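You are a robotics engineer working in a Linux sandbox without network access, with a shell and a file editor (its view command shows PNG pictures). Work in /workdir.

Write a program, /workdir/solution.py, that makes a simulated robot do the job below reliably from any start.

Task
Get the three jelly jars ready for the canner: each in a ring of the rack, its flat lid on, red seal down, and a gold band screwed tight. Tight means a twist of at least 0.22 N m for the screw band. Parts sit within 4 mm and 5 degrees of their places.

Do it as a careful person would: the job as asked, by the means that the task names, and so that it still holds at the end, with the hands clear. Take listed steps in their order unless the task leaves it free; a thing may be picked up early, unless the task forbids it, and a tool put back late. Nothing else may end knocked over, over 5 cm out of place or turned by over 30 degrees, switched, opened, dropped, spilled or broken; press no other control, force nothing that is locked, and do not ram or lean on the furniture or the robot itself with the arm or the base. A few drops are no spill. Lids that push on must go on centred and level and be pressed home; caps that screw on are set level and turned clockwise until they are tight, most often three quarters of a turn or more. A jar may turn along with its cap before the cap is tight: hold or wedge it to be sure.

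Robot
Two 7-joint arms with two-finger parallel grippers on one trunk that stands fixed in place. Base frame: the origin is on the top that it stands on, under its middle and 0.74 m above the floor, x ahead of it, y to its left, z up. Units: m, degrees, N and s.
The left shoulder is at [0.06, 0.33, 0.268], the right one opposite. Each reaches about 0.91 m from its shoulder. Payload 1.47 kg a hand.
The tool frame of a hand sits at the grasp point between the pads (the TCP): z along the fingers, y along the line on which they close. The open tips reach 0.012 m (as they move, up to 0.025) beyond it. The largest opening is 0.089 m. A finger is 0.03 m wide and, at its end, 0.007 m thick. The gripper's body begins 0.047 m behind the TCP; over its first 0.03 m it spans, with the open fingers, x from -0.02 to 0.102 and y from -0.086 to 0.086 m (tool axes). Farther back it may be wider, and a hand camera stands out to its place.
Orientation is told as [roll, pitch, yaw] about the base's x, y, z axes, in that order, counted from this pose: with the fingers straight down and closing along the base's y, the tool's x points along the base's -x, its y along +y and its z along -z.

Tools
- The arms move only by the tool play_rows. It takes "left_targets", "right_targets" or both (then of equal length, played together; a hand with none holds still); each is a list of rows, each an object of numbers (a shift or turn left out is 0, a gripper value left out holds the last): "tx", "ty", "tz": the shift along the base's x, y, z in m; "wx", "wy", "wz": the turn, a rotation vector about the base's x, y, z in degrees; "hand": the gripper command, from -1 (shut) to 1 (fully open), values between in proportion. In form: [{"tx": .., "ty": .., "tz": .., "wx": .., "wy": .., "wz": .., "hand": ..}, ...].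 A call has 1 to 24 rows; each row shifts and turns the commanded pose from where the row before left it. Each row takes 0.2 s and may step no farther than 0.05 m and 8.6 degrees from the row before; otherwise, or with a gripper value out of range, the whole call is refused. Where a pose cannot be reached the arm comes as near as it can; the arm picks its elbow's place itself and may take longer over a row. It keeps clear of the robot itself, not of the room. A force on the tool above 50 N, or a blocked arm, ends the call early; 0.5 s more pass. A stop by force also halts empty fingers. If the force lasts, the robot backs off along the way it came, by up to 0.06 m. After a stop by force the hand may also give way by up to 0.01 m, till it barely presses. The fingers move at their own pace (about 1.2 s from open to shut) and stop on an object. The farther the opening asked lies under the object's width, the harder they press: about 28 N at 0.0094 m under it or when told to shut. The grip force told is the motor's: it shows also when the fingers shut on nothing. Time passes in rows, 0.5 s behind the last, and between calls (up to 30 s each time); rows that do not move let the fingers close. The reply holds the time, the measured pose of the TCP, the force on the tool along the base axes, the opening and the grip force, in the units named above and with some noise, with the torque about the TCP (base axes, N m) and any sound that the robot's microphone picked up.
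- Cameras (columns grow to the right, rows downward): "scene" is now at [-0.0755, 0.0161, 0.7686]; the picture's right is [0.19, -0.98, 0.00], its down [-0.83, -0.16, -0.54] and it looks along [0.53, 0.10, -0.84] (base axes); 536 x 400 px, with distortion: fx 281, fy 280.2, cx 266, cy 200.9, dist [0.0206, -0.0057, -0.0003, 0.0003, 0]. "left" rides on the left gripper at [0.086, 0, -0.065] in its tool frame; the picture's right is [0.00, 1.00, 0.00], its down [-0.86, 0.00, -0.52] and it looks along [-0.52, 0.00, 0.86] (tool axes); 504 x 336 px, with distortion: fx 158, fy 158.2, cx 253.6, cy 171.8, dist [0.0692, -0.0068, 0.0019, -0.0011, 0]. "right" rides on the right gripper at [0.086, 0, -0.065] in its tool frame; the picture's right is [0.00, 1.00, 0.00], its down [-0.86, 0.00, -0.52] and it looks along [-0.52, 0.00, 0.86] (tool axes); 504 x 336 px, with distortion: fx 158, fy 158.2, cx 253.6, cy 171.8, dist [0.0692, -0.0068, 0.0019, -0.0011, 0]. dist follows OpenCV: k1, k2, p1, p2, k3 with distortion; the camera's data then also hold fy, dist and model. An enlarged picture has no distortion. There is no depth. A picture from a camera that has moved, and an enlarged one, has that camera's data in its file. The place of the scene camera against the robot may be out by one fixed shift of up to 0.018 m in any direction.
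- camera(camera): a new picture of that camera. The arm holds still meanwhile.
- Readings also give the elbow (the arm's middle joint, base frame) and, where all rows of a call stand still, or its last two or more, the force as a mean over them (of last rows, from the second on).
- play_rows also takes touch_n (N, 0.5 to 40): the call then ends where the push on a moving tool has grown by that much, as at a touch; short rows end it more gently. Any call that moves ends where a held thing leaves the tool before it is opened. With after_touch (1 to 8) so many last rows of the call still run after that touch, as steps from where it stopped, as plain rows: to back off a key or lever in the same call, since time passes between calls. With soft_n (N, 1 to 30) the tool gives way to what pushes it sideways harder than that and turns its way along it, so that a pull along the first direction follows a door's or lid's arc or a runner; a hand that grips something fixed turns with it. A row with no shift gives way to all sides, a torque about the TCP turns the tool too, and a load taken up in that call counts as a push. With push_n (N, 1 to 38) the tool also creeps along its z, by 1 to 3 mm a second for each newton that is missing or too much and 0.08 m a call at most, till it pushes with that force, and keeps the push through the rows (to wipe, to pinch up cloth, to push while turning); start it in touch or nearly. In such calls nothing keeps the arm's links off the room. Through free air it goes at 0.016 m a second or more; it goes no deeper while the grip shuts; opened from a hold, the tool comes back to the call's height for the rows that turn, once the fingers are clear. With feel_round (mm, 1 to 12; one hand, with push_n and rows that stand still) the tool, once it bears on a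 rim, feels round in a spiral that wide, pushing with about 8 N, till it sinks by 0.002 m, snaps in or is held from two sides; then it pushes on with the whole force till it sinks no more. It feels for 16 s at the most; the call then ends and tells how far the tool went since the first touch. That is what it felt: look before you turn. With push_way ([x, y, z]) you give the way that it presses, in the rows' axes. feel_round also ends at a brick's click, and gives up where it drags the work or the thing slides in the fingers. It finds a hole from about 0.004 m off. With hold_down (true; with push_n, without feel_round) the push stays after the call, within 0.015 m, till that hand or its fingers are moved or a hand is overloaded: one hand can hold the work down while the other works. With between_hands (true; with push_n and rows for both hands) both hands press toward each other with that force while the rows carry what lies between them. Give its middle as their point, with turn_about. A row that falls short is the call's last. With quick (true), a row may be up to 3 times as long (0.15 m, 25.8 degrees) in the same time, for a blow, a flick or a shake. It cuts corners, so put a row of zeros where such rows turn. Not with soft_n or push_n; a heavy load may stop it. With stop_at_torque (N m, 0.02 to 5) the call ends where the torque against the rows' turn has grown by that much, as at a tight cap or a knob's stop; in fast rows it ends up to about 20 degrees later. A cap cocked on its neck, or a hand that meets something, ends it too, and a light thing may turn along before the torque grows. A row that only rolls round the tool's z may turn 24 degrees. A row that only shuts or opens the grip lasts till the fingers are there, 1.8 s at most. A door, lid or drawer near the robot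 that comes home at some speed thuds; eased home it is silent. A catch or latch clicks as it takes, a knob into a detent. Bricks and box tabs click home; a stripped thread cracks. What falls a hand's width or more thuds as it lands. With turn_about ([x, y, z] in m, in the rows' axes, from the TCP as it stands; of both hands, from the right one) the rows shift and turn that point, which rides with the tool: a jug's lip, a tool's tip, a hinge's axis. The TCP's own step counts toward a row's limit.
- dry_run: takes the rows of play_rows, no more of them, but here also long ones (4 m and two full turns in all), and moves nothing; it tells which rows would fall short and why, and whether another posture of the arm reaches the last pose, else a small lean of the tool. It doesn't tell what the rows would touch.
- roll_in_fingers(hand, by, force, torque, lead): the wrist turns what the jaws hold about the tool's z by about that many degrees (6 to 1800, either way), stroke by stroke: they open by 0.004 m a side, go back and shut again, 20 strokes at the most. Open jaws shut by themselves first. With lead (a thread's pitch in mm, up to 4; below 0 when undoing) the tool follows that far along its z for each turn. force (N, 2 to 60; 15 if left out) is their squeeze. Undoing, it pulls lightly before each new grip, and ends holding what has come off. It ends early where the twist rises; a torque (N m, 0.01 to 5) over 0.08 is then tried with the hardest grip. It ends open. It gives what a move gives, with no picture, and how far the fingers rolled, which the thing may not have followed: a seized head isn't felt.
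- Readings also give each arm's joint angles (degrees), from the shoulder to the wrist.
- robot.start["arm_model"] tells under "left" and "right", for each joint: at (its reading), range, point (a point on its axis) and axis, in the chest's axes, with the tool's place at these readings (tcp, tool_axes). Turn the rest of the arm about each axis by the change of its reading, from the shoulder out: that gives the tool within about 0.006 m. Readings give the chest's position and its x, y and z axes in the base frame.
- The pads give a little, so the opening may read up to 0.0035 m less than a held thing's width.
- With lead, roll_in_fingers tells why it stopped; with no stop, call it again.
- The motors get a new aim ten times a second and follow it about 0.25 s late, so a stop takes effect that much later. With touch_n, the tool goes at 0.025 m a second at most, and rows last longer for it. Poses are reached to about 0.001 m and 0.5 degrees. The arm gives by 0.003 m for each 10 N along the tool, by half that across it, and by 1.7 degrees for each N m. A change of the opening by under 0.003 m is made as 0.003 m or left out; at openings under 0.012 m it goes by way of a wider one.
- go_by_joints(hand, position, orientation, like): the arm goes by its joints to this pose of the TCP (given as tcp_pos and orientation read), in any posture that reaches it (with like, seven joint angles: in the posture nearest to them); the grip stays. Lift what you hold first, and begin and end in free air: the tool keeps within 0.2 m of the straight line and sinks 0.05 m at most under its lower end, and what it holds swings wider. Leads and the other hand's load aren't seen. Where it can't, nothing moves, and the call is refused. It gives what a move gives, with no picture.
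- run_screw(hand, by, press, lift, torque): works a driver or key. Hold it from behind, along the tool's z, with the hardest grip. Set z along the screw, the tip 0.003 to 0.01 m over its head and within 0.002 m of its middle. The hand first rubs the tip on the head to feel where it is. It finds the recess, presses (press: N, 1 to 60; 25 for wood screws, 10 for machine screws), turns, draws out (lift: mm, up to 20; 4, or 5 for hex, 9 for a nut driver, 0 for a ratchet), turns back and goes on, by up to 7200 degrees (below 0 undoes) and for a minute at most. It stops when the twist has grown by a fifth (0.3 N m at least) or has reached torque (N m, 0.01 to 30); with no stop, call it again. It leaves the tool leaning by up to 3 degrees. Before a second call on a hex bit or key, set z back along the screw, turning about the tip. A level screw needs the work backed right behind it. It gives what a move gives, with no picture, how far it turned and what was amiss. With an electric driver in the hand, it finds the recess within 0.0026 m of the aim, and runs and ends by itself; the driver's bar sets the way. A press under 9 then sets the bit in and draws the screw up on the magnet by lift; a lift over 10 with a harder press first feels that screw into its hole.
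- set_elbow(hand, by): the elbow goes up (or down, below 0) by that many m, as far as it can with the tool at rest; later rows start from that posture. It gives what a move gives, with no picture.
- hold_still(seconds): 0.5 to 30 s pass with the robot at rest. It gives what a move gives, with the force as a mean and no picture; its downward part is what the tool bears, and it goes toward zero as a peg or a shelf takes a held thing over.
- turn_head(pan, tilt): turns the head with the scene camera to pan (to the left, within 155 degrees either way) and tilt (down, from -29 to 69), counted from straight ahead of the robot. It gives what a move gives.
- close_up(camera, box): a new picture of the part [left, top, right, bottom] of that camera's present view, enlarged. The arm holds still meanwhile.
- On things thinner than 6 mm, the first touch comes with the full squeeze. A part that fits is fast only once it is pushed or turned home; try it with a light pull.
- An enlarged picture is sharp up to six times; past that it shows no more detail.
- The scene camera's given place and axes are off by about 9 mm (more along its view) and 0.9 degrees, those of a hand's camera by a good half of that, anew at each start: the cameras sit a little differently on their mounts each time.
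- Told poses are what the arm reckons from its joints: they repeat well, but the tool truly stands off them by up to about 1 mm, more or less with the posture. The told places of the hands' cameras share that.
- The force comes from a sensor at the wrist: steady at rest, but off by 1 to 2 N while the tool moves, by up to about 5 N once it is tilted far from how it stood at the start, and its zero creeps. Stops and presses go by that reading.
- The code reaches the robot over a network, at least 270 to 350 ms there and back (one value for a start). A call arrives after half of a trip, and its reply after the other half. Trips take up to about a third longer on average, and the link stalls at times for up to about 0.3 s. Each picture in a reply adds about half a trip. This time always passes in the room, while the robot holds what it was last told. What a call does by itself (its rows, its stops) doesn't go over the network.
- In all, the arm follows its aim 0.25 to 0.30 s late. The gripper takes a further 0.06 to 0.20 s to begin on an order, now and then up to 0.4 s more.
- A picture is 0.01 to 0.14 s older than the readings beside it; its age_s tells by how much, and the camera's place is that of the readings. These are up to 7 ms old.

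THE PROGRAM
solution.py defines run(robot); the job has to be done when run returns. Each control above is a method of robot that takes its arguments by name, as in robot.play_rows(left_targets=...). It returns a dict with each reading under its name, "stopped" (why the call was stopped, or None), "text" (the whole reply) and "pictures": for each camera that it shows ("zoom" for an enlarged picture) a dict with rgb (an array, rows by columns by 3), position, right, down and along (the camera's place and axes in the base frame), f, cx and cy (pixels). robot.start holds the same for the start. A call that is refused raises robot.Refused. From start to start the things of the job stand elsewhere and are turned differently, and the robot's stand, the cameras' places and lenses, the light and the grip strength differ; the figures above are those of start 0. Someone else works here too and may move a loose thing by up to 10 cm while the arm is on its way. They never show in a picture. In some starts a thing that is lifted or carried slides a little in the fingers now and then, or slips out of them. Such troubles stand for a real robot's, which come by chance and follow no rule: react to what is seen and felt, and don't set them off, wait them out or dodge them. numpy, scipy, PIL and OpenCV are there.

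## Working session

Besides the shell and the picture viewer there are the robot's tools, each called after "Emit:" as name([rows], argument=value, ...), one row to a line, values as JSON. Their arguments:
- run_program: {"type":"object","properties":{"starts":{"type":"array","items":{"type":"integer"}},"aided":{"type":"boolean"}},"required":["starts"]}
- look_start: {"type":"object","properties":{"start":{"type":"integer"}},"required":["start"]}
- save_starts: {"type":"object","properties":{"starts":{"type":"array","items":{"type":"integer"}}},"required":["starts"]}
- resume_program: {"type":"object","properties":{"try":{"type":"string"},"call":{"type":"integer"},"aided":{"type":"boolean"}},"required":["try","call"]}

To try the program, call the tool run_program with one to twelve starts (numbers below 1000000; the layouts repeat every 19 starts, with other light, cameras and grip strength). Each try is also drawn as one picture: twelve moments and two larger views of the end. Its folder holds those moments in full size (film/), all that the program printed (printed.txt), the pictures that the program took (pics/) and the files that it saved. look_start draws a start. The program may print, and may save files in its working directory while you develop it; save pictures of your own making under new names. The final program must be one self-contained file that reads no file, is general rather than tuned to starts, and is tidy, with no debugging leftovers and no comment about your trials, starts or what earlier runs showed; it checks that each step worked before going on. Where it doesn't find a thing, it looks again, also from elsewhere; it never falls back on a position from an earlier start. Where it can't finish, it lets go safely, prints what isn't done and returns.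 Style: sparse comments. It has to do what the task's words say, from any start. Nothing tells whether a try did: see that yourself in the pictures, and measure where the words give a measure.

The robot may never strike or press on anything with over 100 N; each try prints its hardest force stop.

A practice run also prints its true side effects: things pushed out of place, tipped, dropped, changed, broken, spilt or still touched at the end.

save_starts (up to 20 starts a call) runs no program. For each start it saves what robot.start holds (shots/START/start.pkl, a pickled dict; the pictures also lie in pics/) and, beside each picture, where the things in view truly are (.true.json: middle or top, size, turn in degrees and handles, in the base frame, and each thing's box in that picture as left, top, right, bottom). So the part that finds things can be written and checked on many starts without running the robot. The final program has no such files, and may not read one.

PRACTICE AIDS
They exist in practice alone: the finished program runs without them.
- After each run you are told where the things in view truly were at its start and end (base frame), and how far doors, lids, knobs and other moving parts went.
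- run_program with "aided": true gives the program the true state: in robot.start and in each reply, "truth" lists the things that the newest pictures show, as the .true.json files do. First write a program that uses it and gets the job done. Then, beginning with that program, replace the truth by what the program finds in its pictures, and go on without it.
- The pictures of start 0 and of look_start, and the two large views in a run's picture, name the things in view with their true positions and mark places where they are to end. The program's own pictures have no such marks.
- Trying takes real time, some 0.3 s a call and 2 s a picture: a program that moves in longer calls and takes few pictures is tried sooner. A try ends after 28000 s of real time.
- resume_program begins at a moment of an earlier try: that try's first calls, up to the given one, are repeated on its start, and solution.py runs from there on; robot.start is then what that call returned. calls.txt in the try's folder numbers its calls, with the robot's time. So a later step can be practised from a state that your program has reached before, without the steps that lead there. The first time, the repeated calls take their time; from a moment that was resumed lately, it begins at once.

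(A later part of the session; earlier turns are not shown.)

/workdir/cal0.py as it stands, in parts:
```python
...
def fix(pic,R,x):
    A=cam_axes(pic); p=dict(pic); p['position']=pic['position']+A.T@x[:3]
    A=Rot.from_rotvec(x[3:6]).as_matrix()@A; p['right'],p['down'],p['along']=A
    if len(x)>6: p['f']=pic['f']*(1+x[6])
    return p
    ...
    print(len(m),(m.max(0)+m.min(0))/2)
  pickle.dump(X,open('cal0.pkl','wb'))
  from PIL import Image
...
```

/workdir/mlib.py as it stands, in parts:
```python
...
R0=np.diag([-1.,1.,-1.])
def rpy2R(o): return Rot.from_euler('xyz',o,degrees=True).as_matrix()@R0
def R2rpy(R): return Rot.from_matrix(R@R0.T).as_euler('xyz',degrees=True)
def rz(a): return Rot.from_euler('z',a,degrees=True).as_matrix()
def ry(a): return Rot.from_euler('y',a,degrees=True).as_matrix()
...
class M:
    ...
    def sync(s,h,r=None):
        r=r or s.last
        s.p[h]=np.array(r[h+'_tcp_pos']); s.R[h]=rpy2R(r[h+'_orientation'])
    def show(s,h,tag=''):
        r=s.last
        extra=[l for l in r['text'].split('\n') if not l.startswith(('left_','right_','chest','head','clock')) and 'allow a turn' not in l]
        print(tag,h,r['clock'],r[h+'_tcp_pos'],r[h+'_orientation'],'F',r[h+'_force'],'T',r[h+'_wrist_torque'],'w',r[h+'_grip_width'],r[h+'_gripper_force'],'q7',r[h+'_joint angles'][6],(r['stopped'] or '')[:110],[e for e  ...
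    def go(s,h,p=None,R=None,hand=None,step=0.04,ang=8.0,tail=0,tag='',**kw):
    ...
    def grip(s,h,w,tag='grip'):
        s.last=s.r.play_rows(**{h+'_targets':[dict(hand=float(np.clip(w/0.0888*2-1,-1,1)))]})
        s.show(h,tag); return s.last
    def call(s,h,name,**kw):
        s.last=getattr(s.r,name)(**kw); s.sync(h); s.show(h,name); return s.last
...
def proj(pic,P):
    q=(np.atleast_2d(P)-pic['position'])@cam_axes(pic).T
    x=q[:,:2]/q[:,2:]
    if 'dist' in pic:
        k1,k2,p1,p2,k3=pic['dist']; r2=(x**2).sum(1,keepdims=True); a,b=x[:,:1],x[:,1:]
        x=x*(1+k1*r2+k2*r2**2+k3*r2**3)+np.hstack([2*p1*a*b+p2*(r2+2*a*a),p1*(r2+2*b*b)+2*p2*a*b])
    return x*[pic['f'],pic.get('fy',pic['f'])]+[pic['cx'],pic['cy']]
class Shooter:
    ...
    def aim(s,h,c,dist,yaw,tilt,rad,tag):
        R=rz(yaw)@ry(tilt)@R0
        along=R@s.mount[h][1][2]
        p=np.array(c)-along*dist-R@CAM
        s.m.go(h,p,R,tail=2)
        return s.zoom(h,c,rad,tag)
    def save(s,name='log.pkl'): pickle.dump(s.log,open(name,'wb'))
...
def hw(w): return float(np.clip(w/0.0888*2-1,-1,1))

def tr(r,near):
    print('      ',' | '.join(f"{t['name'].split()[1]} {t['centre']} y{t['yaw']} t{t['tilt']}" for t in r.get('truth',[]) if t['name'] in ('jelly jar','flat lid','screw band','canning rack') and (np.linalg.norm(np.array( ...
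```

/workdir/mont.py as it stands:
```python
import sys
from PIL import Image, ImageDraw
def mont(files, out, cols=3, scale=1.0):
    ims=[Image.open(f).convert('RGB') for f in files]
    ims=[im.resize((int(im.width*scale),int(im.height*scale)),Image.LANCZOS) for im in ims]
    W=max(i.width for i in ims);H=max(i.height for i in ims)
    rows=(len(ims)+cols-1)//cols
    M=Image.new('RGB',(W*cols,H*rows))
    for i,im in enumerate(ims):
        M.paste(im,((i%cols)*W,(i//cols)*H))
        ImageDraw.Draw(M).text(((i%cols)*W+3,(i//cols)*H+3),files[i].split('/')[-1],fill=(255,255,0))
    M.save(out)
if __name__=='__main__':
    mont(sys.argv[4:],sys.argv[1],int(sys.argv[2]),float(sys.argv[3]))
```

View /workdir/pics/a.png

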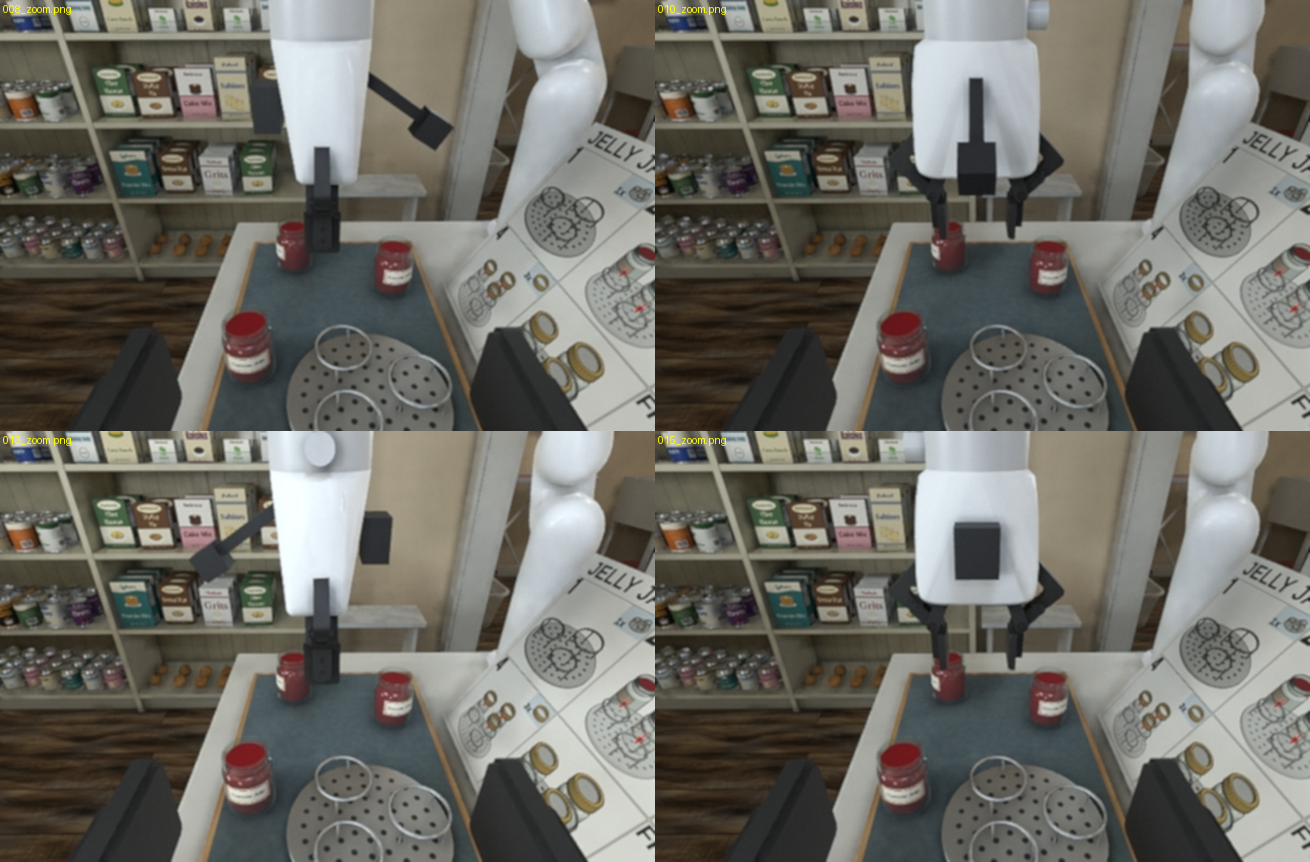

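```bash
cd /workdir && cat > t.py <<'EOF'
import pickle, numpy as np, cv2
from cal0 import *
X=pickle.load(open('cal0.pkl','rb'))
L=pickle.load(open('runs/007_start0/log.pkl','rb'))
out=[]
for l in (L[0],L[3]):
    pic=fix(l['pic'],None,X['left'][1:]); p=np.array(l['r']['right_tcp_pos'])
    res=0.0004
    a=np.arange(-0.12,0.12,res); z=np.arange(0.2,-0.04,-res)
    Z,A=np.meshgrid(z,a,indexing='ij')
    P=np.c_[p[0]-A.ravel(),np.full(A.size,p[1]),p[2]+Z.ravel()]
    u=proj(pic,P).astype(np.float32).reshape(*A.shape,2)
    im=cv2.remap(pic['rgb'],u[...,0],u[...,1],cv2.INTER_CUBIC).copy()
    for v in np.arange(-0.12,0.121,0.02):
        x=int(round((v+0.12)/res)); cv2.line(im,(x,0),(x,600),(255,255,0),1); cv2.putText(im,f'{v*1000:.0f}',(x+2,590),0,0.4,(0,255,255))
    for v in np.arange(-0.04,0.2,0.02):
        y=int(round((0.2-v)/res)); cv2.line(im,(0,y),(600,y),(255,255,0),1); cv2.putText(im,f'{v*1000:.0f}',(2,y-2),0,0.4,(0,255,255))
    out.append(im)
cv2.imwrite('pics/a.png',np.hstack(out)[...,::-1])
EOF
python3 t.py
```

```text
(no output)
```

View /workdir/pics/a.png

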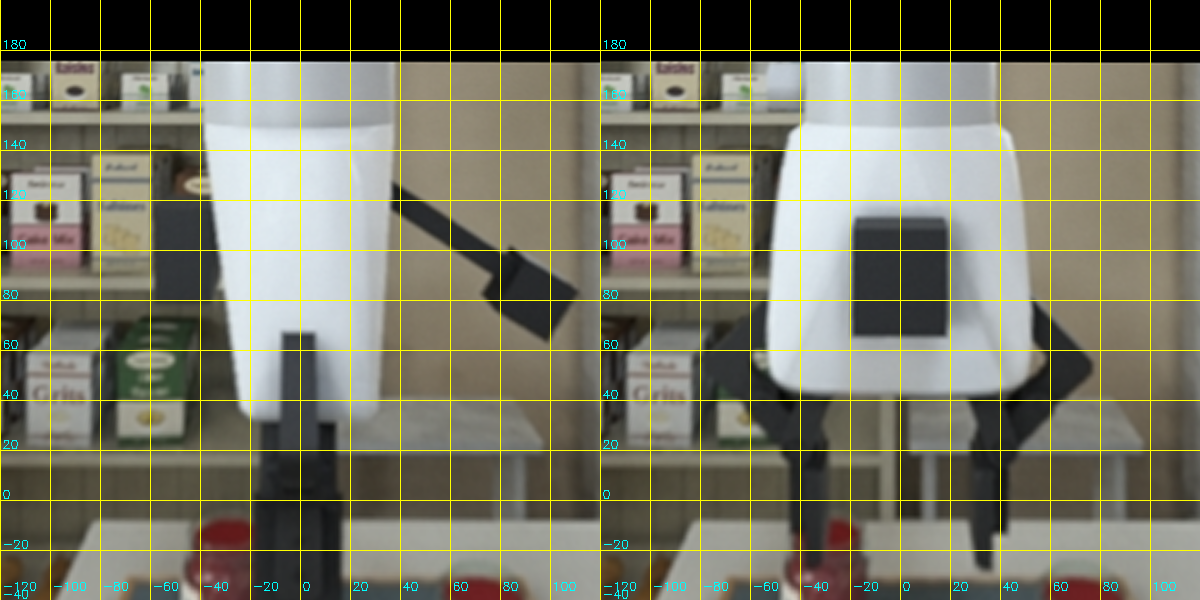

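```bash
cd /workdir && cat > body.py <<'EOF'
def run(robot):
    m=M(robot)
    ring=np.array([0.4283,-0.021])
    m.grip('left',0.072); m.sync('left')
    m.go('left',m.p['left']+[0,0,0.0],tail=3)
    m.go('left',m.p['left']+[0,0,0.03],rz(150)@R0,tail=3)
    m.sync('left')
    m.grip('left',0.045)
    m.go('left',[*ring,0.135],tail=2)
    m.go('left',[*ring,0.12],step=0.002,touch_n=3)
    for i in range(8):
        m.last=robot.play_rows(left_targets=[dict(wz=-2.)]*4,push_n=30 if i<4 else 38,hold_down=True); m.show('left'); tr(m.last,ring)
        if m.last['stopped']: break
    print(m.last['text'][-300:])
EOF
cat mlib.py body.py > solution.py
```

```text
(no output)
```

Emit:
resume_program(try="runs/006_start0", call=62, aided=true)

```text
start 0: the program ran to its end; ended at 142 s after 14 calls; force stops 0; side effects: jelly lid is still touched; jelly band is still touched; picture: runs/008_start0/film.png
truly, at the start (base frame, m): jelly jar middle [0.537, -0.018, 0.052], turned -171.0 degrees; flat lid middle [0.485, 0.175, 0.03], turned 90.0 degrees; jelly jar middle [0.343, -0.17, 0.052], turned -164.0 degrees; flat lid middle [0.485, 0.243, 0.03], turned 90.0 degrees; jelly jar middle [0.497, -0.231, 0.052], turned 101.0 degrees; flat lid middle [0.485, 0.311, 0.03], turned 90.0 degrees; screw band middle [0.549, 0.097, 0.02], turned -7.0 degrees; screw band middle [0.385, 0.243, 0.02], turned 90.0 degrees; screw band middle [0.319, 0.348, 0.02], turned -133.0 degrees; canning rack middle [0.4, 0.025, 0.03], turned 90.0 degrees; leaflet middle [0.16, 0.028, 0.133], turned 90.0 degrees; parts board middle [0.43, 0.025, 0.014], turned 90.0 degrees
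truly, at the end (base frame, m): jelly jar middle [0.537, -0.018, 0.052], turned -171.0 degrees; flat lid middle [0.428, -0.022, 0.1], turned 46.0 degrees; jelly jar middle [0.343, -0.17, 0.052], turned -164.0 degrees; flat lid middle [0.485, 0.243, 0.03], turned 90.0 degrees; jelly jar middle [0.428, -0.022, 0.06], turned 58.0 degrees; flat lid middle [0.485, 0.311, 0.03], turned 90.0 degrees; screw band middle [0.549, 0.097, 0.02], turned -7.0 degrees; screw band middle [0.428, -0.022, 0.096], turned -169.0 degrees; screw band middle [0.319, 0.348, 0.02], turned -133.0 degrees; canning rack middle [0.403, 0.023, 0.03], turned 89.0 degrees; parts board middle [0.43, 0.025, 0.014], turned 90.0 degrees; leaflet middle [0.161, 0.028, 0.133], turned 90.0 degrees
4 6.8 q7 2.8  
       lid [0.429, -0.023, 0.1] y80.0 t0 | jar [0.429, -0.023, 0.06] y92.0 t0 | band [0.429, -0.023, 0.096] y-118.0 t0 | rack [0.401, 0.024, 0.03] y90.0 t0
 left 130.5 [0.4312, -0.0234, 0.1275] [0.0, 0.1, 134.1] F [-6.6, 8.5, 29.7] T [0.23, 0.26, 0.01] w 0.044 6.6 q7 -4.8  
       lid [0.429, -0.023, 0.1] y80.0 t0 | jar [0.429, -0.023, 0.06] y92.0 t0 | band [0.429, -0.024, 0.096] y-126.0 t0 | rack [0.401, 0.024, 0.03] y90.0 t0
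 left 132.2 [0.4317, -0.0235, 0.1273] [0.3, 0.4, 126.1] F [-5.6, 8.3, 31.9] T [0.21, 0.41, 0.07] w 0.0444 7.3 q7 -12.8  
       lid [0.429, -0.023, 0.1] y79.0 t0 | jar [0.429, -0.024, 0.06] y91.0 t0 | band [0.429, -0.024, 0.096] y-134.0 t0 | rack [0.402, 0.024, 0.03] y90.0 t0
 left 133.9 [0.4325, -0.0235, 0.1273] [0.3, 0.5, 118.3] F [-5.2, 6.9, 30.3] T [0.26, 0.41, 0.18] w 0.044 6.7 q7 -20.6  
       lid [0.429, -0.023, 0.1] y73.0 t0 | jar [0.43, -0.023, 0.06] y85.0 t0 | band [0.43, -0.023, 0.096] y-141.0 t0 | rack [0.402, 0.024, 0.03] y90.0 t0
 left 135.6 [0.4323, -0.0259, 0.1268] [0.1, 0.5, 110.5] F [-6.9, 5.9, 36.5] T [0.24, 0.56, 0.23] w 0.0452 9.4 q7 -27.8  
       lid [0.43, -0.023, 0.1] y70.0 t0 | jar [0.43, -0.023, 0.06] y82.0 t0 | band [0.43, -0.023, 0.096] y-144.0 t0 | rack [0.402, 0.023, 0.03] y90.0 t0
 left 138.0 [0.4322, -0.0267, 0.1266] [0.3, 0.5, 102.1] F [-7.2, 4.2, 37.6] T [0.25, 0.59, 0.26] w 0.0448 10.0 q7 -36.0  
       lid [0.43, -0.023, 0.1] y63.0 t0 | jar [0.43, -0.023, 0.06] y75.0 t0 | band [0.43, -0.023, 0.096] y-152.0 t0 | rack [0.403, 0.023, 0.03] y89.0 t0
 left 140.5 [0.4314, -0.0282, 0.1267] [-0.1, 0.8, 93.9] F [-8.5, 3.1, 40.1] T [0.35, 0.72, 0.13] w 0.044 11.1 q7 -43.6  
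       lid [0.43, -0.023, 0.1] y57.0 t0 | jar [0.431, -0.024, 0.06] y69.0 t0 | band [0.431, -0.024, 0.096] y-159.0 t0 | rack [0.403, 0.023, 0.03] y89.0 t0
 left 142.2 [0.436, -0.0276, 0.1172] [-1.0, 0.9, 89.2] F [0.0, 0.9, 3.6] T [-0.04, 0.0, -0.02] w 0.0476 0.1 q7 -48.0 stopped in row 4 (left hand): the held thing left the tool; the commanded pose is now the measured one 
       lid [0.428, -0.022, 0.1] y46.0 t0 | jar [0.428, -0.022, 0.06] y58.0 t0 | band [0.428, -0.022, 0.096] y-169.0 t0 | rack [0.403, 0.023, 0.03] y89.0 t0
ts allow a turn about the tool's z of: [130.0, -260.0]
chest position: [-0.0001, -0.0001, 0.2679]
chest axes: [[1.0, 0.0, 0.0001], [0.0, 1.0, 0.0], [-0.0001, 0.0, 1.0]]
head pan, tilt: [10.8, 57.5]
stopped in row 4 (left hand): the held thing left the tool; the commanded pose is now the measured one
```

```bash
cd /workdir && d=$(ls -d runs/* | tail -1); head -12 $d/printed.txt | cut -c1-200
```

```text
grip left 116.0 [0.4284, -0.0217, 0.1067] [-0.1, 0.3, 71.9] F [0.2, 0.0, 0.2] T [0.0, 0.03, 0.01] w 0.0724 0.2 q7 -66.1  
 left 117.7 [0.4284, -0.0217, 0.1067] [-0.1, 0.3, 71.9] F [0.2, 0.0, 0.1] T [0.0, 0.03, 0.01] w 0.0724 0.1 q7 -66.1  
 left 121.2 [0.4278, -0.0204, 0.1322] [0.2, -0.2, 149.9] F [-0.1, 0.4, -0.2] T [-0.05, -0.02, 0.01] w 0.0724 0.1 q7 10.3  
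grip left 122.9 [0.4278, -0.0204, 0.1321] [0.2, -0.2, 149.8] F [0.1, 0.3, -0.1] T [-0.04, 0.01, 0.01] w 0.0452 0.1 q7 10.3  
 left 124.4 [0.4281, -0.0212, 0.135] [0.2, -0.2, 149.8] F [0.2, 0.1, 0.0] T [-0.01, 0.03, 0.01] w 0.0452 0.0 q7 10.4  
 left 126.6 [0.4283, -0.0213, 0.1282] [0.2, -0.3, 149.9] F [-0.4, 0.2, 1.0] T [0.03, 0.0, 0.03] w 0.0452 0.0 q7 10.4 stopped in row 6 (left hand): the force on the tool changed by as much as was asked
 left 128.8 [0.4307, -0.0226, 0.1275] [0.0, 0.4, 141.9] F [-6.9, 8.6, 29.9] T [0.35, 0.31, 0.0] w 0.044 6.8 q7 2.8  
       lid [0.429, -0.023, 0.1] y80.0 t0 | jar [0.429, -0.023, 0.06] y92.0 t0 | band [0.429, -0.023, 0.096] y-118.0 t0 | rack [0.401, 0.024, 0.03] y90.0 t0
 left 130.5 [0.4312, -0.0234, 0.1275] [0.0, 0.1, 134.1] F [-6.6, 8.5, 29.7] T [0.23, 0.26, 0.01] w 0.044 6.6 q7 -4.8  
       lid [0.429, -0.023, 0.1] y80.0 t0 | jar [0.429, -0.023, 0.06] y92.0 t0 | band [0.429, -0.024, 0.096] y-126.0 t0 | rack [0.401, 0.024, 0.03] y90.0 t0
 left 132.2 [0.4317, -0.0235, 0.1273] [0.3, 0.4, 126.1] F [-5.6, 8.3, 31.9] T [0.21, 0.41, 0.07] w 0.0444 7.3 q7 -12.8  
       lid [0.429, -0.023, 0.1] y79.0 t0 | jar [0.429, -0.024, 0.06] y91.0 t0 | band [0.429, -0.024, 0.096] y-134.0 t0 | rack [0.402, 0.024, 0.03] y90.0 t0
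```

```bash
cd /workdir && cat > body.py <<'EOF'
def run(robot):
    m=M(robot); S=Shooter(m)
    ring=np.array([0.4283,-0.0215])
    m.grip('left',0.075); m.sync('left')
    m.go('left',m.p['left']+[0,0,0.07],tail=1)
    m.sync('left')
    m.go('left',[0.43,0.25,0.25],rz(90)@R0)
    m.go('right',[0.43,-0.25,0.2],rz(90)@R0)
    m.grip('right',0.089)
    S.aim('right',[*ring,0.065],0.2,90,-40,0.06,'side')
    S.log[-1]['pic']=robot.close_up(camera='right',box=[200,120,310,230])['pictures']['zoom']
    S.aim('right',[0.343,-0.17,0.055],0.2,90,-40,0.06,'side')
    S.log[-1]['pic']=robot.close_up(camera='right',box=[200,120,310,230])['pictures']['zoom']
    S.save()
EOF
cat mlib.py body.py > solution.py
cat > kin.py <<'EOF'
import numpy as np, pickle
from scipy.spatial.transform import Rotation as Rot
from scipy.optimize import least_squares
from mlib import *
st=pickle.load(open('shots/0/start.pkl','rb'))
AM=st['arm_model']; CH=np.array(st['chest position'])
def fk(h,q):
    a=AM[h]; R=np.eye(3); t=np.zeros(3); pts=[]
    for p,ax,d in zip(np.array(a['point']),np.array(a['axis']),np.radians(np.array(q)-a['at'])):
        pts.append(R@p+t+CH)
        Ri=Rot.from_rotvec(ax/np.linalg.norm(ax)*d).as_matrix()
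        t=R@(p-Ri@p)+t; R=R@Ri
    return R@np.array(a['tcp'])+t+CH, R@np.array(a['tool_axes']).T, np.array(pts)
def ik(h,p,R,q0,w=0.0005):
    lo,hi=np.array(AM[h]['range']).T
    def f(q):
        P,Q,_=fk(h,q); return np.r_[(P-p)*100,Rot.from_matrix(Q@R.T).as_rotvec()*20,(q-q0)*w]
    s=least_squares(f,np.clip(q0,lo+4,hi-4),bounds=(lo+3,hi-3),x_scale=30)
    return s.x,np.linalg.norm(s.fun[:6])
if __name__=='__main__':
    np.set_printoptions(precision=3,suppress=True,linewidth=200)
    print(fk('left',[26.8,-6.1,-12.3,155.8,-2.6,30.2,-163.2])[0])
    rings=[(0.3475,0.025),(0.427,-0.021),(0.427,0.071)]
    for h,k,az in (('right',0,-115),('left',0,115),('right',1,-90),('left',2,90)):
      for e in (35,):
        u=np.array([np.cos(np.radians(az)),np.sin(np.radians(az)),0])
        R=rz(az+180)@ry(-(90-e))@R0
        p=np.array([*rings[k],0.075])+u*0.015
        print(h,k,az,e,'z',R[:,2],'x',R[:,0])
        sol=[]
        rng=np.random.default_rng(0)
        for i in range(12):
            q0=np.array([40,-20,-7,120,0,80,0.])+rng.normal(0,60,7)
            q,err=ik(h,p,R,q0)
            if err<0.05: print('   ',q.round(0),fk(h,q)[2][3],fk(h,q)[2][4])
EOF
python3 kin.py
```

```text
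[0.385 0.243 0.061]
right 0 -115 35 z [ 0.346  0.742 -0.574] x [-0.242 -0.52  -0.819]
    [ 37.   4.   9. 152. 151.  32.  14.] [ 0.112 -0.281  0.557] [ 0.257 -0.126  0.277]
    [ 144. -113.  -92.  157.   35.  -76.   52.] [ 0.309 -0.444  0.151] [ 0.212 -0.122  0.255]
    [-42. -43.  97. 157. 146.  56.  56.] [-0.059 -0.154  0.477] [ 0.209 -0.123  0.252]
    [  68.   33.  -33.  158.  -33.  -70. -167.] [ 0.16  -0.158  0.489] [ 0.254 -0.218  0.156]
    [ 66.   4. -19. 152. 150.  33.  16.] [ 0.104 -0.274  0.557] [ 0.254 -0.125  0.276]
    [ 64.   4. -18. 152. 150.  33.  16.] [ 0.105 -0.274  0.557] [ 0.255 -0.125  0.277]
    [ -46.   50.   76.  148. -172.   21.  -67.] [ 0.257 -0.461  0.448] [ 0.326 -0.186  0.241]
    [120.  11. -72. 153. 147.  38.  26.] [ 0.067 -0.242  0.552] [ 0.242 -0.122  0.272]
    [134.  27. -82. 156. 145.  47.  42.] [-0.    -0.192  0.525] [ 0.223 -0.121  0.263]
    [ 36.   4.  10. 152. 151.  32.  14.] [ 0.112 -0.281  0.557] [ 0.257 -0.126  0.277]
    [ 14.   5.  31. 152. 151.  31.  11.] [ 0.119 -0.287  0.557] [ 0.26  -0.127  0.278]
    [ -78.  -69.  112.  153.  -32.  -92. -127.] [ 0.05  -0.045  0.353] [ 0.3   -0.221  0.179]
left 0 115 35 z [ 0.346 -0.742 -0.574] x [-0.242  0.52  -0.819]
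    [ 25.  -2.  14. 159. 142.  36.  17.] [0.093 0.3   0.562] [0.253 0.175 0.276]
    [ 130. -113.  -94.  164.   40.  -72.   47.] [0.274 0.5   0.15 ] [0.218 0.171 0.259]
    [-42. -32.  88. 163. 140.  55.  44.] [-0.017  0.189  0.518] [0.221 0.171 0.261]
    [ 114.  -71. -108.  154. -155.   22. -112.] [0.22  0.568 0.346] [0.312 0.267 0.193]
    [ 58.  -2. -20. 159. 142.  35.  16.] [0.097 0.304 0.562] [0.254 0.175 0.276]
    [ 57.  -2. -18. 159. 142.  35.  16.] [0.096 0.304 0.562] [0.254 0.175 0.276]
    [ -60.   55.   76.  152. -172.   17.  -79.] [0.228 0.52  0.424] [0.327 0.246 0.228]
    [114.  -5. -76. 158. 143.  33.  12.] [0.112 0.322 0.561] [0.26  0.177 0.277]
    [ 88.  -2. -49. 159. 142.  35.  15.] [0.101 0.309 0.562] [0.255 0.175 0.277]
    [ 37.  -2.   2. 159. 142.  36.  17.] [0.095 0.302 0.562] [0.253 0.175 0.276]
    [ 16.  -2.  23. 159. 141.  36.  18.] [0.092 0.299 0.562] [0.252 0.175 0.276]
    [ -94.  -56.  121.  159.  -39.  -92. -148.] [0.122 0.076 0.41 ] [0.277 0.272 0.164]
right 1 -90 35 z [ 0.     0.819 -0.574] x [-0.    -0.574 -0.819]
    [ 18.  15.   4. 138.  90.  49.  34.] [ 0.177 -0.289  0.538] [ 0.385 -0.202  0.268]
    [ 134. -111.  -79.  125.   93.  -57.  -17.] [ 0.291 -0.492  0.172] [ 0.449 -0.197  0.276]
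    [-84. -64.  98. 141. 118. 104.  45.] [ 0.082 -0.06   0.391] [ 0.373 -0.208  0.26 ]
    [ 145.  -54. -131.  118. -139.  -26. -128.] [ 0.294 -0.445  0.411] [ 0.487 -0.265  0.178]
    [ 50.  17. -29. 138.  94.  57.  34.] [ 0.162 -0.249  0.536] [ 0.384 -0.202  0.268]
    [ 39.  15. -18. 138.  93.  54.  34.] [ 0.168 -0.264  0.537] [ 0.385 -0.202  0.268]
    [  14.   39.   -7.  125.  -92.  -59. -160.] [ 0.279 -0.281  0.463] [ 0.453 -0.279  0.158]
    [ 74.  24. -55. 139.  99.  67.  35.] [ 0.142 -0.201  0.523] [ 0.383 -0.203  0.268]
    [ 62.  19. -42. 139.  96.  61.  34.] [ 0.153 -0.228  0.532] [ 0.384 -0.202  0.268]
    [ 33.  15. -12. 138.  92.  52.  34.] [ 0.17  -0.271  0.538] [ 0.385 -0.202  0.268]
    [  1.  16.  21. 138.  88.  45.  34.] [ 0.185 -0.308  0.537] [ 0.385 -0.202  0.268]
left 2 90 35 z [-0.    -0.819 -0.574] x [ 0.     0.574 -0.819]
    [ 12.  13.   1. 141.  84.  53.  32.] [0.172 0.304 0.542] [0.386 0.251 0.269]
    [ 126. -113.  -79.  126.   98.  -61.  -24.] [0.264 0.519 0.163] [0.458 0.248 0.273]
    [-90. -64.  96. 143. 113. 109.  39.] [0.112 0.063 0.39 ] [0.379 0.255 0.265]
    [ 138.  -54. -130.  118. -147.  -30. -125.] [0.278 0.473 0.411] [0.489 0.313 0.18 ]
    [ 46.  15. -33. 141.  88.  60.  32.] [0.163 0.265 0.54 ] [0.387 0.251 0.269]
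    [ 118.  -47. -104.  147.   39.   16.   58.] [0.21  0.5   0.461] [0.363 0.265 0.25 ]
    [   3.   38.   -3.  126. -100.  -58. -161.] [0.283 0.32  0.465] [0.452 0.329 0.158]
    [ 69.  23. -57. 141.  93.  70.  32.] [0.151 0.216 0.527] [0.387 0.251 0.269]
    [ 57.  18. -45. 141.  90.  64.  32.] [0.158 0.245 0.536] [0.387 0.251 0.269]
    [ 30.  13. -17. 141.  86.  57.  32.] [0.168 0.285 0.542] [0.387 0.251 0.269]
    [ -1.  13.  15. 141.  83.  50.  33.] [0.176 0.319 0.542] [0.386 0.252 0.269]
```

Emit:
resume_program(try="runs/006_start0", call=62, aided=true)

```text
start 0: the program crashed; ended at 114 s after 0 calls; force stops 0; side effects: jelly band is still touched; picture: runs/009_start0/film.png
truly, at the start (base frame, m): jelly jar middle [0.537, -0.018, 0.052], turned -171.0 degrees; flat lid middle [0.485, 0.175, 0.03], turned 90.0 degrees; jelly jar middle [0.343, -0.17, 0.052], turned -164.0 degrees; flat lid middle [0.485, 0.243, 0.03], turned 90.0 degrees; jelly jar middle [0.497, -0.231, 0.052], turned 101.0 degrees; flat lid middle [0.485, 0.311, 0.03], turned 90.0 degrees; screw band middle [0.549, 0.097, 0.02], turned -7.0 degrees; screw band middle [0.385, 0.243, 0.02], turned 90.0 degrees; screw band middle [0.319, 0.348, 0.02], turned -133.0 degrees; canning rack middle [0.4, 0.025, 0.03], turned 90.0 degrees; leaflet middle [0.16, 0.028, 0.133], turned 90.0 degrees; parts board middle [0.43, 0.025, 0.014], turned 90.0 degrees
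truly, at the end (base frame, m): jelly jar middle [0.537, -0.018, 0.052], turned -171.0 degrees; flat lid middle [0.428, -0.022, 0.1], turned 81.0 degrees; jelly jar middle [0.343, -0.17, 0.052], turned -164.0 degrees; flat lid middle [0.485, 0.243, 0.03], turned 90.0 degrees; jelly jar middle [0.428, -0.022, 0.06], turned 92.0 degrees; flat lid middle [0.485, 0.311, 0.03], turned 90.0 degrees; screw band middle [0.549, 0.097, 0.02], turned -7.0 degrees; screw band middle [0.428, -0.022, 0.096], turned -107.0 degrees; screw band middle [0.319, 0.348, 0.02], turned -133.0 degrees; canning rack middle [0.401, 0.024, 0.03], turned 90.0 degrees; parts board middle [0.43, 0.025, 0.014], turned 90.0 degrees; leaflet middle [0.161, 0.028, 0.133], turned 90.0 degrees
Traceback (most recent call last):
  File "solution.py", line 83, in run
    m=M(robot); S=Shooter(m)
                  ~~~~~~~^^^
  File "solution.py", line 53, in __init__
    s.base={h:dict(s.r.start['pictures'][h]) for h in ('left','right')}
                   ~~~~~~~~~~~~~~~~~~~~~^^^
KeyError: 'left'
```

```bash
cd /workdir && python3 - <<'EOF'
s=open('mlib.py').read()
s=s.replace("s.base={h:dict(s.r.start['pictures'][h]) for h in ('left','right')}","s.base={h:dict(s.r.camera(camera=h)['pictures'][h]) for h in ('left','right')}")
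s+='''
def joints(m,h,p,R,like):
    r=m.call(h,'go_by_joints',hand=h,position=[float(v) for v in p],orientation=[float(v) for v in R2rpy(R)],like=like)
    print('   q',r[h+'_joint angles']); return r
def settle(m,h,p,R):
    for i in range(3):
        P,Q=np.array(m.last[h+'_tcp_pos']),rpy2R(m.last[h+'_orientation'])
        if np.linalg.norm(P-p)<0.0005 and Rot.from_matrix(Q@R.T).magnitude()<0.005: break
        m.p[h],m.R[h]=P,Q
        m.go(h,p,R,tail=3,tag='settle')
    m.p[h],m.R[h]=np.array(p),R
'''
open('mlib.py','w').write(s)
EOF
cat > body.py <<'EOF'
def run(robot):
    m=M(robot); S=Shooter(m)
    ring=np.array([0.4283,-0.0212])
    m.grip('left',0.075); m.sync('left')
    m.go('left',m.p['left']+[0,0,0.07],tail=3)
    m.sync('left')
    az=-90; e=35
    u=np.array([np.cos(np.radians(az)),np.sin(np.radians(az)),0])
    RT=rz(az+180+10)@ry(30)@R0
    pT=np.array([*ring,0.093])-RT[:,2]*0.0212
    m.go('left',pT-RT[:,2]*0.08,RT,tail=2)
    RH=rz(az+180)@ry(-(90-e))@R0
    pH=np.array([*ring,0.063])-0.003*u-RH[:,2]*0.0212
    joints(m,'right',pH-RH[:,2]*0.12+[0,0,0.03],RH,[18,15,4,138,90,49,34])
    m.go('right',pH-RH[:,2]*0.06,RH,hand=hw(0.074),step=0.02,tail=2)
    settle(m,'right',pH-RH[:,2]*0.06,RH)
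    r=robot.close_up(camera='right',box=[170,100,340,260]); S.log.append(r['pictures']['zoom'])
    m.go('right',pH,RH,step=0.01,tail=2,touch_n=4)
    m.grip('right',0.0); tr(m.last,ring)
    robot.close_up(camera='left',box=[150,80,360,260])
    m.go('left',pT,RT,step=0.01,tail=2,touch_n=4)
    m.grip('left',0.0); tr(m.last,ring)
    robot.close_up(camera='left',box=[150,80,360,280])
    robot.close_up(camera='right',box=[150,80,360,280])
    robot.close_up(camera='scene',box=[240,120,380,230])
    c=np.array([*ring,0.093])
    for k in range(2):
        for i in range(10):
            Q=rz(-2); m.go('left',c+Q@(m.p['left']-c),Q@m.R['left'],tail=2); m.show('right'); tr(m.last,ring)
        m.grip('left',0.068)
        Q=rz(20); m.go('left',c+Q@(m.p['left']-c),Q@m.R['left'],tail=2)
        m.grip('left',0.0)
    S.save()
EOF
cat mlib.py body.py > solution.py
```

```text
(no output)
```

Emit:
resume_program(try="runs/006_start0", call=62, aided=true)

```text
start 0: the program ran to its end; ended at 186 s after 43 calls; force stops 0; side effects: jelly band is still touched; jelly jar is still touched; picture: runs/010_start0/film.png
truly, at the start (base frame, m): jelly jar middle [0.537, -0.018, 0.052], turned -171.0 degrees; flat lid middle [0.485, 0.175, 0.03], turned 90.0 degrees; jelly jar middle [0.343, -0.17, 0.052], turned -164.0 degrees; flat lid middle [0.485, 0.243, 0.03], turned 90.0 degrees; jelly jar middle [0.497, -0.231, 0.052], turned 101.0 degrees; flat lid middle [0.485, 0.311, 0.03], turned 90.0 degrees; screw band middle [0.549, 0.097, 0.02], turned -7.0 degrees; screw band middle [0.385, 0.243, 0.02], turned 90.0 degrees; screw band middle [0.319, 0.348, 0.02], turned -133.0 degrees; canning rack middle [0.4, 0.025, 0.03], turned 90.0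 degrees; leaflet middle [0.16, 0.028, 0.133], turned 90.0 degrees; parts board middle [0.43, 0.025, 0.014], turned 90.0 degrees
truly, at the end (base frame, m): jelly jar middle [0.537, -0.018, 0.052], turned -171.0 degrees; flat lid middle [0.428, -0.021, 0.1], turned 80.0 degrees; jelly jar middle [0.343, -0.17, 0.052], turned -164.0 degrees; flat lid middle [0.485, 0.243, 0.03], turned 90.0 degrees; jelly jar middle [0.428, -0.022, 0.06], turned 92.0 degrees; flat lid middle [0.485, 0.311, 0.03], turned 90.0 degrees; screw band middle [0.549, 0.097, 0.02], turned -7.0 degrees; screw band middle [0.428, -0.022, 0.096], turned -133.0 degrees; screw band middle [0.319, 0.348, 0.02], turned -133.0 degrees; canning rack middle [0.401, 0.024, 0.03], turned 90.0 degrees; parts board middle [0.43, 0.025, 0.014], turned 90.0 degrees; leaflet middle [0.161, 0.028, 0.133], turned 90.0 degrees
y80.0 t0 | jar [0.429, -0.022, 0.06] y92.0 t0 | band [0.429, -0.022, 0.096] y-134.0 t0 | rack [0.401, 0.025, 0.03] y90.0 t0
 left 174.7 [0.4289, -0.0111, 0.1105] [0.1, 30.0, 88.6] F [-0.4, 0.0, 0.1] T [-0.03, -0.07, 0.36] w 0.0584 27.2 q7 -98.8  
 right 174.7 [0.4286, -0.036, 0.0759] [-0.1, -55.0, 89.4] F [0.4, -0.1, 0.3] T [-0.06, 0.04, -0.3] w 0.058 27.4 q7 33.7  
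       lid [0.429, -0.021, 0.1] y80.0 t0 | jar [0.429, -0.022, 0.06] y92.0 t0 | band [0.429, -0.022, 0.096] y-134.0 t0 | rack [0.401, 0.025, 0.03] y90.0 t0
 left 176.2 [0.4294, -0.0111, 0.1105] [0.0, 29.9, 86.5] F [0.0, 0.0, 0.8] T [0.04, 0.04, 0.25] w 0.0584 27.0 q7 -100.2  
 right 176.2 [0.4285, -0.036, 0.0759] [-0.1, -55.0, 89.5] F [0.9, 0.1, 0.4] T [-0.05, -0.04, -0.19] w 0.058 27.8 q7 33.7  
       lid [0.428, -0.021, 0.1] y80.0 t0 | jar [0.429, -0.022, 0.06] y92.0 t0 | band [0.429, -0.022, 0.096] y-134.0 t0 | rack [0.401, 0.025, 0.03] y90.0 t0
 left 177.7 [0.4299, -0.0114, 0.1106] [-0.2, 29.9, 83.9] F [-1.1, 0.4, 0.6] T [-0.02, -0.01, 0.1] w 0.058 26.8 q7 -102.0  
 right 177.7 [0.4286, -0.0363, 0.0759] [0.0, -55.0, 89.7] F [1.3, -0.4, 0.4] T [-0.07, 0.05, -0.08] w 0.058 27.2 q7 33.9  
       lid [0.429, -0.022, 0.1] y80.0 t0 | jar [0.429, -0.022, 0.06] y92.0 t0 | band [0.429, -0.022, 0.096] y-133.0 t0 | rack [0.401, 0.025, 0.03] y90.0 t0
 left 179.2 [0.4303, -0.011, 0.1107] [-0.1, 29.9, 82.0] F [-0.6, 0.2, 0.4] T [0.06, -0.22, 0.23] w 0.0576 25.6 q7 -103.3  
 right 179.2 [0.4286, -0.0363, 0.076] [0.3, -55.0, 89.3] F [1.3, -0.3, 0.9] T [-0.14, 0.23, -0.21] w 0.058 28.0 q7 34.1  
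       lid [0.429, -0.022, 0.1] y80.0 t0 | jar [0.429, -0.022, 0.06] y92.0 t0 | band [0.429, -0.022, 0.096] y-134.0 t0 | rack [0.401, 0.025, 0.03] y90.0 t0
 left 180.7 [0.4304, -0.0108, 0.1105] [-0.2, 29.9, 80.7] F [-0.2, 0.6, 0.6] T [-0.02, 0.02, 0.4] w 0.0576 25.1 q7 -104.2  
 right 180.7 [0.4285, -0.0363, 0.0759] [0.0, -55.1, 89.1] F [0.9, -0.1, 0.4] T [-0.01, 0.01, -0.39] w 0.058 27.9 q7 33.7  
       lid [0.429, -0.022, 0.1] y79.0 t0 | jar [0.429, -0.022, 0.06] y92.0 t0 | band [0.429, -0.022, 0.096] y-134.0 t0 | rack [0.401, 0.025, 0.03] y90.0 t0
grip left 182.2 [0.4307, -0.0113, 0.1106] [0.3, 30.1, 79.9] F [0.3, -0.1, 0.3] T [0.04, 0.04, -0.04] w 0.068 0.1 q7 -104.7  
 left 184.0 [0.4276, -0.0113, 0.1107] [0.2, 30.1, 99.9] F [0.1, 0.3, 0.0] T [-0.04, 0.03, -0.02] w 0.068 0.1 q7 -90.3  
grip left 186.2 [0.4268, -0.0114, 0.1108] [0.3, 30.1, 99.9] F [-0.6, 0.1, 0.7] T [0.02, 0.08, -0.09] w 0.058 27.0 q7 -90.3
```

```bash
cd /workdir && d=$(ls -d runs/* | tail -1); head -18 $d/printed.txt | cut -c1-220; tail -n +19 $d/printed.txt | sed -E 's/\[0\.[0-9, .-]*\] \[[0-9, .-]*\] F/F/; s/lid [^|]*\|//; s/\| rack.*//' | paste - - - | cut -c1-260; python3 mont.py pics/a.png 3 1.0 $d/pics/*zoom.png
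```

```text
grip left 117.2 [0.4284, -0.0217, 0.1067] [-0.1, 0.3, 71.9] F [0.1, 0.0, 0.2] T [0.01, 0.02, 0.01] w 0.0752 0.1 q7 -66.1  
 left 119.1 [0.4277, -0.0201, 0.172] [-0.1, 0.3, 71.9] F [0.0, 0.0, -0.1] T [0.0, 0.0, 0.01] w 0.0752 0.1 q7 -65.4  
 left 121.6 [0.4191, 0.0276, 0.1802] [0.3, 29.9, 99.6] F [0.5, 0.0, -0.1] T [-0.01, 0.07, -0.04] w 0.0752 0.0 q7 -78.3  
go_by_joints right 125.0 [0.4283, -0.1338, 0.1736] [0.0, -55.0, 90.1] F [-0.3, -0.6, 0.1] T [-0.01, -0.01, -0.01] w 0.0752 0.0 q7 47.8  
   q [-0.8, -4.5, 5.0, 143.5, 68.2, 62.1, 47.8]
 right 127.3 [0.4283, -0.0844, 0.11] [-0.2, -55.0, 90.2] F [0.2, -0.3, 0.2] T [-0.04, 0.01, 0.04] w 0.0752 0.0 q7 38.7  
settle right 129.0 [0.4283, -0.0845, 0.1099] [-0.2, -55.0, 90.2] F [0.2, -0.5, 0.2] T [-0.04, 0.01, 0.05] w 0.0752 0.0 q7 38.7  
 right 133.2 [0.4281, -0.0359, 0.0758] [-0.2, -55.0, 90.2] F [0.2, -0.3, 0.1] T [-0.04, 0.0, 0.03] w 0.0752 0.0 q7 33.8  
grip right 135.5 [0.4281, -0.036, 0.0759] [-0.1, -55.0, 90.2] F [0.1, -0.3, 0.5] T [-0.05, 0.02, 0.05] w 0.058 27.3 q7 33.8  
       lid [0.428, -0.021, 0.1] y81.0 t0 | jar [0.428, -0.022, 0.06] y92.0 t0 | band [0.428, -0.022, 0.096] y-107.0 t0 | rack [0.401, 0.024, 0.03] y90.0 t0
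 left 140.6 [0.4266, -0.0113, 0.111] [0.3, 29.8, 100.0] F [0.4, 0.2, 0.2] T [-0.01, 0.06, -0.04] w 0.0752 0.0 q7 -89.7  
grip left 142.8 [0.4264, -0.0114, 0.1112] [0.3, 29.8, 100.0] F [-0.1, 0.4, 0.3] T [-0.03, 0.02, -0.01] w 0.0584 27.5 q7 -89.6  
       lid [0.428, -0.022, 0.1] y81.0 t0 | jar [0.428, -0.022, 0.06] y92.0 t0 | band [0.428, -0.022, 0.096] y-107.0 t0 | rack [0.401, 0.025, 0.03] y90.0 t0
 left 145.9 [0.4266, -0.0112, 0.1112] [0.3, 29.8, 98.1] F [-0.4, 0.5, -0.1] T [-0.09, -0.05, 0.05] w 0.0584 27.6 q7 -91.3  
 right 145.9 [0.4281, -0.036, 0.0759] [-0.1, -55.0, 90.2] F [0.5, -0.5, 0.7] T [-0.06, 0.04, 0.02] w 0.058 27.9 q7 33.8  
       lid [0.428, -0.021, 0.1] y81.0 t0 | jar [0.428, -0.022, 0.06] y92.0 t0 | band [0.428, -0.022, 0.096] y-109.0 t0 | rack [0.401, 0.025, 0.03] y90.0 t0
 left 147.4 [0.4268, -0.0112, 0.1112] [0.3, 29.8, 96.1] F [0.7, 0.4, 0.3] T [-0.03, 0.04, 0.0] w 0.0584 27.3 q7 -92.8  
 right 147.4 [0.428, -0.036, 0.0759] [-0.1, -55.0, 90.2] F [-0.1, -0.3, 0.5] T [-0.06, 0.01, 0.03] w 0.058 27.5 q7 33.8  
        jar [0.428, -0.022, 0.06] y92.0 t0 | band [0.428, -0.022, 0.096] y-111.0 t0 	 left 148.9 F [0.0, 0.3, 0.2] T [0.0, 0.02, -0.01] w 0.0584 26.5 q7 -94.5  	 right 148.9 F [0.7, -0.4, 0.3] T [-0.06, 0.02, 0.06] w 0.058 27.4 q7 33.8  
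        jar [0.428, -0.022, 0.06] y92.0 t0 | band [0.428, -0.022, 0.096] y-113.0 t0 	 left 150.5 F [0.4, 0.1, 0.3] T [0.0, 0.05, -0.02] w 0.0584 27.3 q7 -96.0  	 right 150.5 F [0.5, -0.4, 0.5] T [-0.08, 0.03, 0.05] w 0.058 27.7 q7 33.8  
        jar [0.428, -0.022, 0.06] y92.0 t0 | band [0.428, -0.022, 0.096] y-115.0 t0 	 left 152.0 F [0.5, 0.0, 0.4] T [0.02, 0.03, -0.01] w 0.0584 26.6 q7 -97.5  	 right 152.0 F [0.1, -0.3, 0.4] T [-0.07, 0.01, 0.05] w 0.058 27.1 q7 33.8  
        jar [0.428, -0.022, 0.06] y92.0 t0 | band [0.428, -0.022, 0.096] y-117.0 t0 	 left 153.5 F [0.6, 0.0, 0.4] T [0.03, 0.01, 0.02] w 0.0584 27.7 q7 -98.9  	 right 153.5 F [-0.2, -0.1, 0.6] T [-0.08, 0.02, 0.04] w 0.058 27.3 q7 33.8  
        jar [0.428, -0.022, 0.06] y92.0 t0 | band [0.428, -0.022, 0.096] y-119.0 t0 	 left 155.2 F [0.4, -0.2, 0.2] T [-0.01, 0.07, -0.01] w 0.0584 26.6 q7 -100.4  	 right 155.2 F [0.9, 0.1, 0.4] T [-0.1, 0.0, 0.04] w 0.058 27.7 q7 33.8  
        jar [0.428, -0.022, 0.06] y92.0 t0 | band [0.428, -0.022, 0.096] y-121.0 t0 	 left 156.7 F [0.0, 0.2, 0.2] T [0.0, 0.03, -0.01] w 0.0584 27.5 q7 -101.8  	 right 156.7 F [0.6, -0.1, 0.6] T [-0.06, 0.03, 0.05] w 0.058 27.3 q7 33.8  
        jar [0.428, -0.022, 0.06] y92.0 t0 | band [0.428, -0.022, 0.096] y-123.0 t0 	 left 158.2 F [0.3, 0.1, 0.8] T [-0.01, -0.02, 0.04] w 0.0584 26.9 q7 -103.1  	 right 158.2 F [0.2, 0.0, 0.6] T [-0.08, 0.02, 0.03] w 0.058 27.3 q7 33.8  
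        jar [0.428, -0.022, 0.06] y92.0 t0 | band [0.428, -0.022, 0.096] y-125.0 t0 	 left 159.7 F [-0.2, 0.3, 0.6] T [-0.02, -0.01, -0.01] w 0.0584 27.0 q7 -104.5  	 right 159.7 F [0.9, -0.1, 0.5] T [-0.08, 0.04, 0.08] w 0.058 27.7 q7 33.8  
        jar [0.428, -0.022, 0.06] y92.0 t0 | band [0.428, -0.022, 0.096] y-127.0 t0 	grip left 161.6 F [-0.1, 0.4, 0.4] T [-0.02, -0.01, -0.01] w 0.0684 0.2 q7 -104.5  	 left 163.5 F [0.4, 0.3, 0.0] T [-0.03, 0.07, -0.04] w 0.0684 0.1 q7 -90.1  
grip left 165.7 F [0.1, -0.3, 0.3] T [-0.01, 0.03, -0.04] w 0.0584 27.2 q7 -90.2  	 left 167.2 F [-1.3, -0.4, 0.3] T [-0.04, 0.09, 0.0] w 0.0584 27.2 q7 -91.5  	 right 167.2 F [1.4, 0.4, 0.5] T [-0.1, 0.02, 0.0] w 0.058 27.3 q7 33.9  
        jar [0.429, -0.022, 0.06] y92.0 t0 | band [0.429, -0.022, 0.096] y-129.0 t0 	 left 168.7 F [-0.7, -0.3, 0.3] T [-0.02, 0.01, 0.19] w 0.0584 27.8 q7 -92.9  	 right 168.7 F [1.4, 0.6, 0.2] T [-0.04, -0.01, -0.16] w 0.058 27.4 q7 33.7  
        jar [0.429, -0.022, 0.06] y92.0 t0 | band [0.429, -0.022, 0.096] y-130.0 t0 	 left 170.2 F [-0.1, -0.6, -0.1] T [-0.03, -0.02, 0.34] w 0.0584 27.4 q7 -94.4  	 right 170.2 F [0.7, 0.4, 0.6] T [-0.08, 0.06, -0.3] w 0.058 27.4 q7 33.7  
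        jar [0.429, -0.022, 0.06] y92.0 t0 | band [0.429, -0.022, 0.096] y-132.0 t0 	 left 171.7 F [0.1, -0.1, 0.0] T [-0.05, 0.04, 0.42] w 0.0584 27.4 q7 -95.7  	 right 171.7 F [0.4, 0.3, 0.4] T [-0.05, 0.03, -0.38] w 0.058 27.8 q7 33.6  
        jar [0.429, -0.022, 0.06] y92.0 t0 | band [0.429, -0.022, 0.096] y-134.0 t0 	 left 173.2 F [-0.1, 0.1, 0.6] T [-0.01, 0.0, 0.37] w 0.0584 27.6 q7 -97.4  	 right 173.2 F [0.5, 0.0, 0.3] T [-0.06, 0.02, -0.32] w 0.058 27.9 q7 33.6  
        jar [0.429, -0.022, 0.06] y92.0 t0 | band [0.429, -0.022, 0.096] y-134.0 t0 	 left 174.7 F [-0.4, 0.0, 0.1] T [-0.03, -0.07, 0.36] w 0.0584 27.2 q7 -98.8  	 right 174.7 F [0.4, -0.1, 0.3] T [-0.06, 0.04, -0.3] w 0.058 27.4 q7 33.7  
        jar [0.429, -0.022, 0.06] y92.0 t0 | band [0.429, -0.022, 0.096] y-134.0 t0 	 left 176.2 F [0.0, 0.0, 0.8] T [0.04, 0.04, 0.25] w 0.0584 27.0 q7 -100.2  	 right 176.2 F [0.9, 0.1, 0.4] T [-0.05, -0.04, -0.19] w 0.058 27.8 q7 33.7  
        jar [0.429, -0.022, 0.06] y92.0 t0 | band [0.429, -0.022, 0.096] y-134.0 t0 	 left 177.7 F [-1.1, 0.4, 0.6] T [-0.02, -0.01, 0.1] w 0.058 26.8 q7 -102.0  	 right 177.7 F [1.3, -0.4, 0.4] T [-0.07, 0.05, -0.08] w 0.058 27.2 q7 33.9  
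        jar [0.429, -0.022, 0.06] y92.0 t0 | band [0.429, -0.022, 0.096] y-133.0 t0 	 left 179.2 F [-0.6, 0.2, 0.4] T [0.06, -0.22, 0.23] w 0.0576 25.6 q7 -103.3  	 right 179.2 F [1.3, -0.3, 0.9] T [-0.14, 0.23, -0.21] w 0.058 28.0 q7 34.1  
        jar [0.429, -0.022, 0.06] y92.0 t0 | band [0.429, -0.022, 0.096] y-134.0 t0 	 left 180.7 F [-0.2, 0.6, 0.6] T [-0.02, 0.02, 0.4] w 0.0576 25.1 q7 -104.2  	 right 180.7 F [0.9, -0.1, 0.4] T [-0.01, 0.01, -0.39] w 0.058 27.9 q7 33.7  
        jar [0.429, -0.022, 0.06] y92.0 t0 | band [0.429, -0.022, 0.096] y-134.0 t0 	grip left 182.2 F [0.3, -0.1, 0.3] T [0.04, 0.04, -0.04] w 0.068 0.1 q7 -104.7  	 left 184.0 F [0.1, 0.3, 0.0] T [-0.04, 0.03, -0.02] w 0.068 0.1 q7 -90.3  
grip left 186.2 F [-0.6, 0.1, 0.7] T [0.02, 0.08, -0.09] w 0.058 27.0 q7 -90.3  		
```

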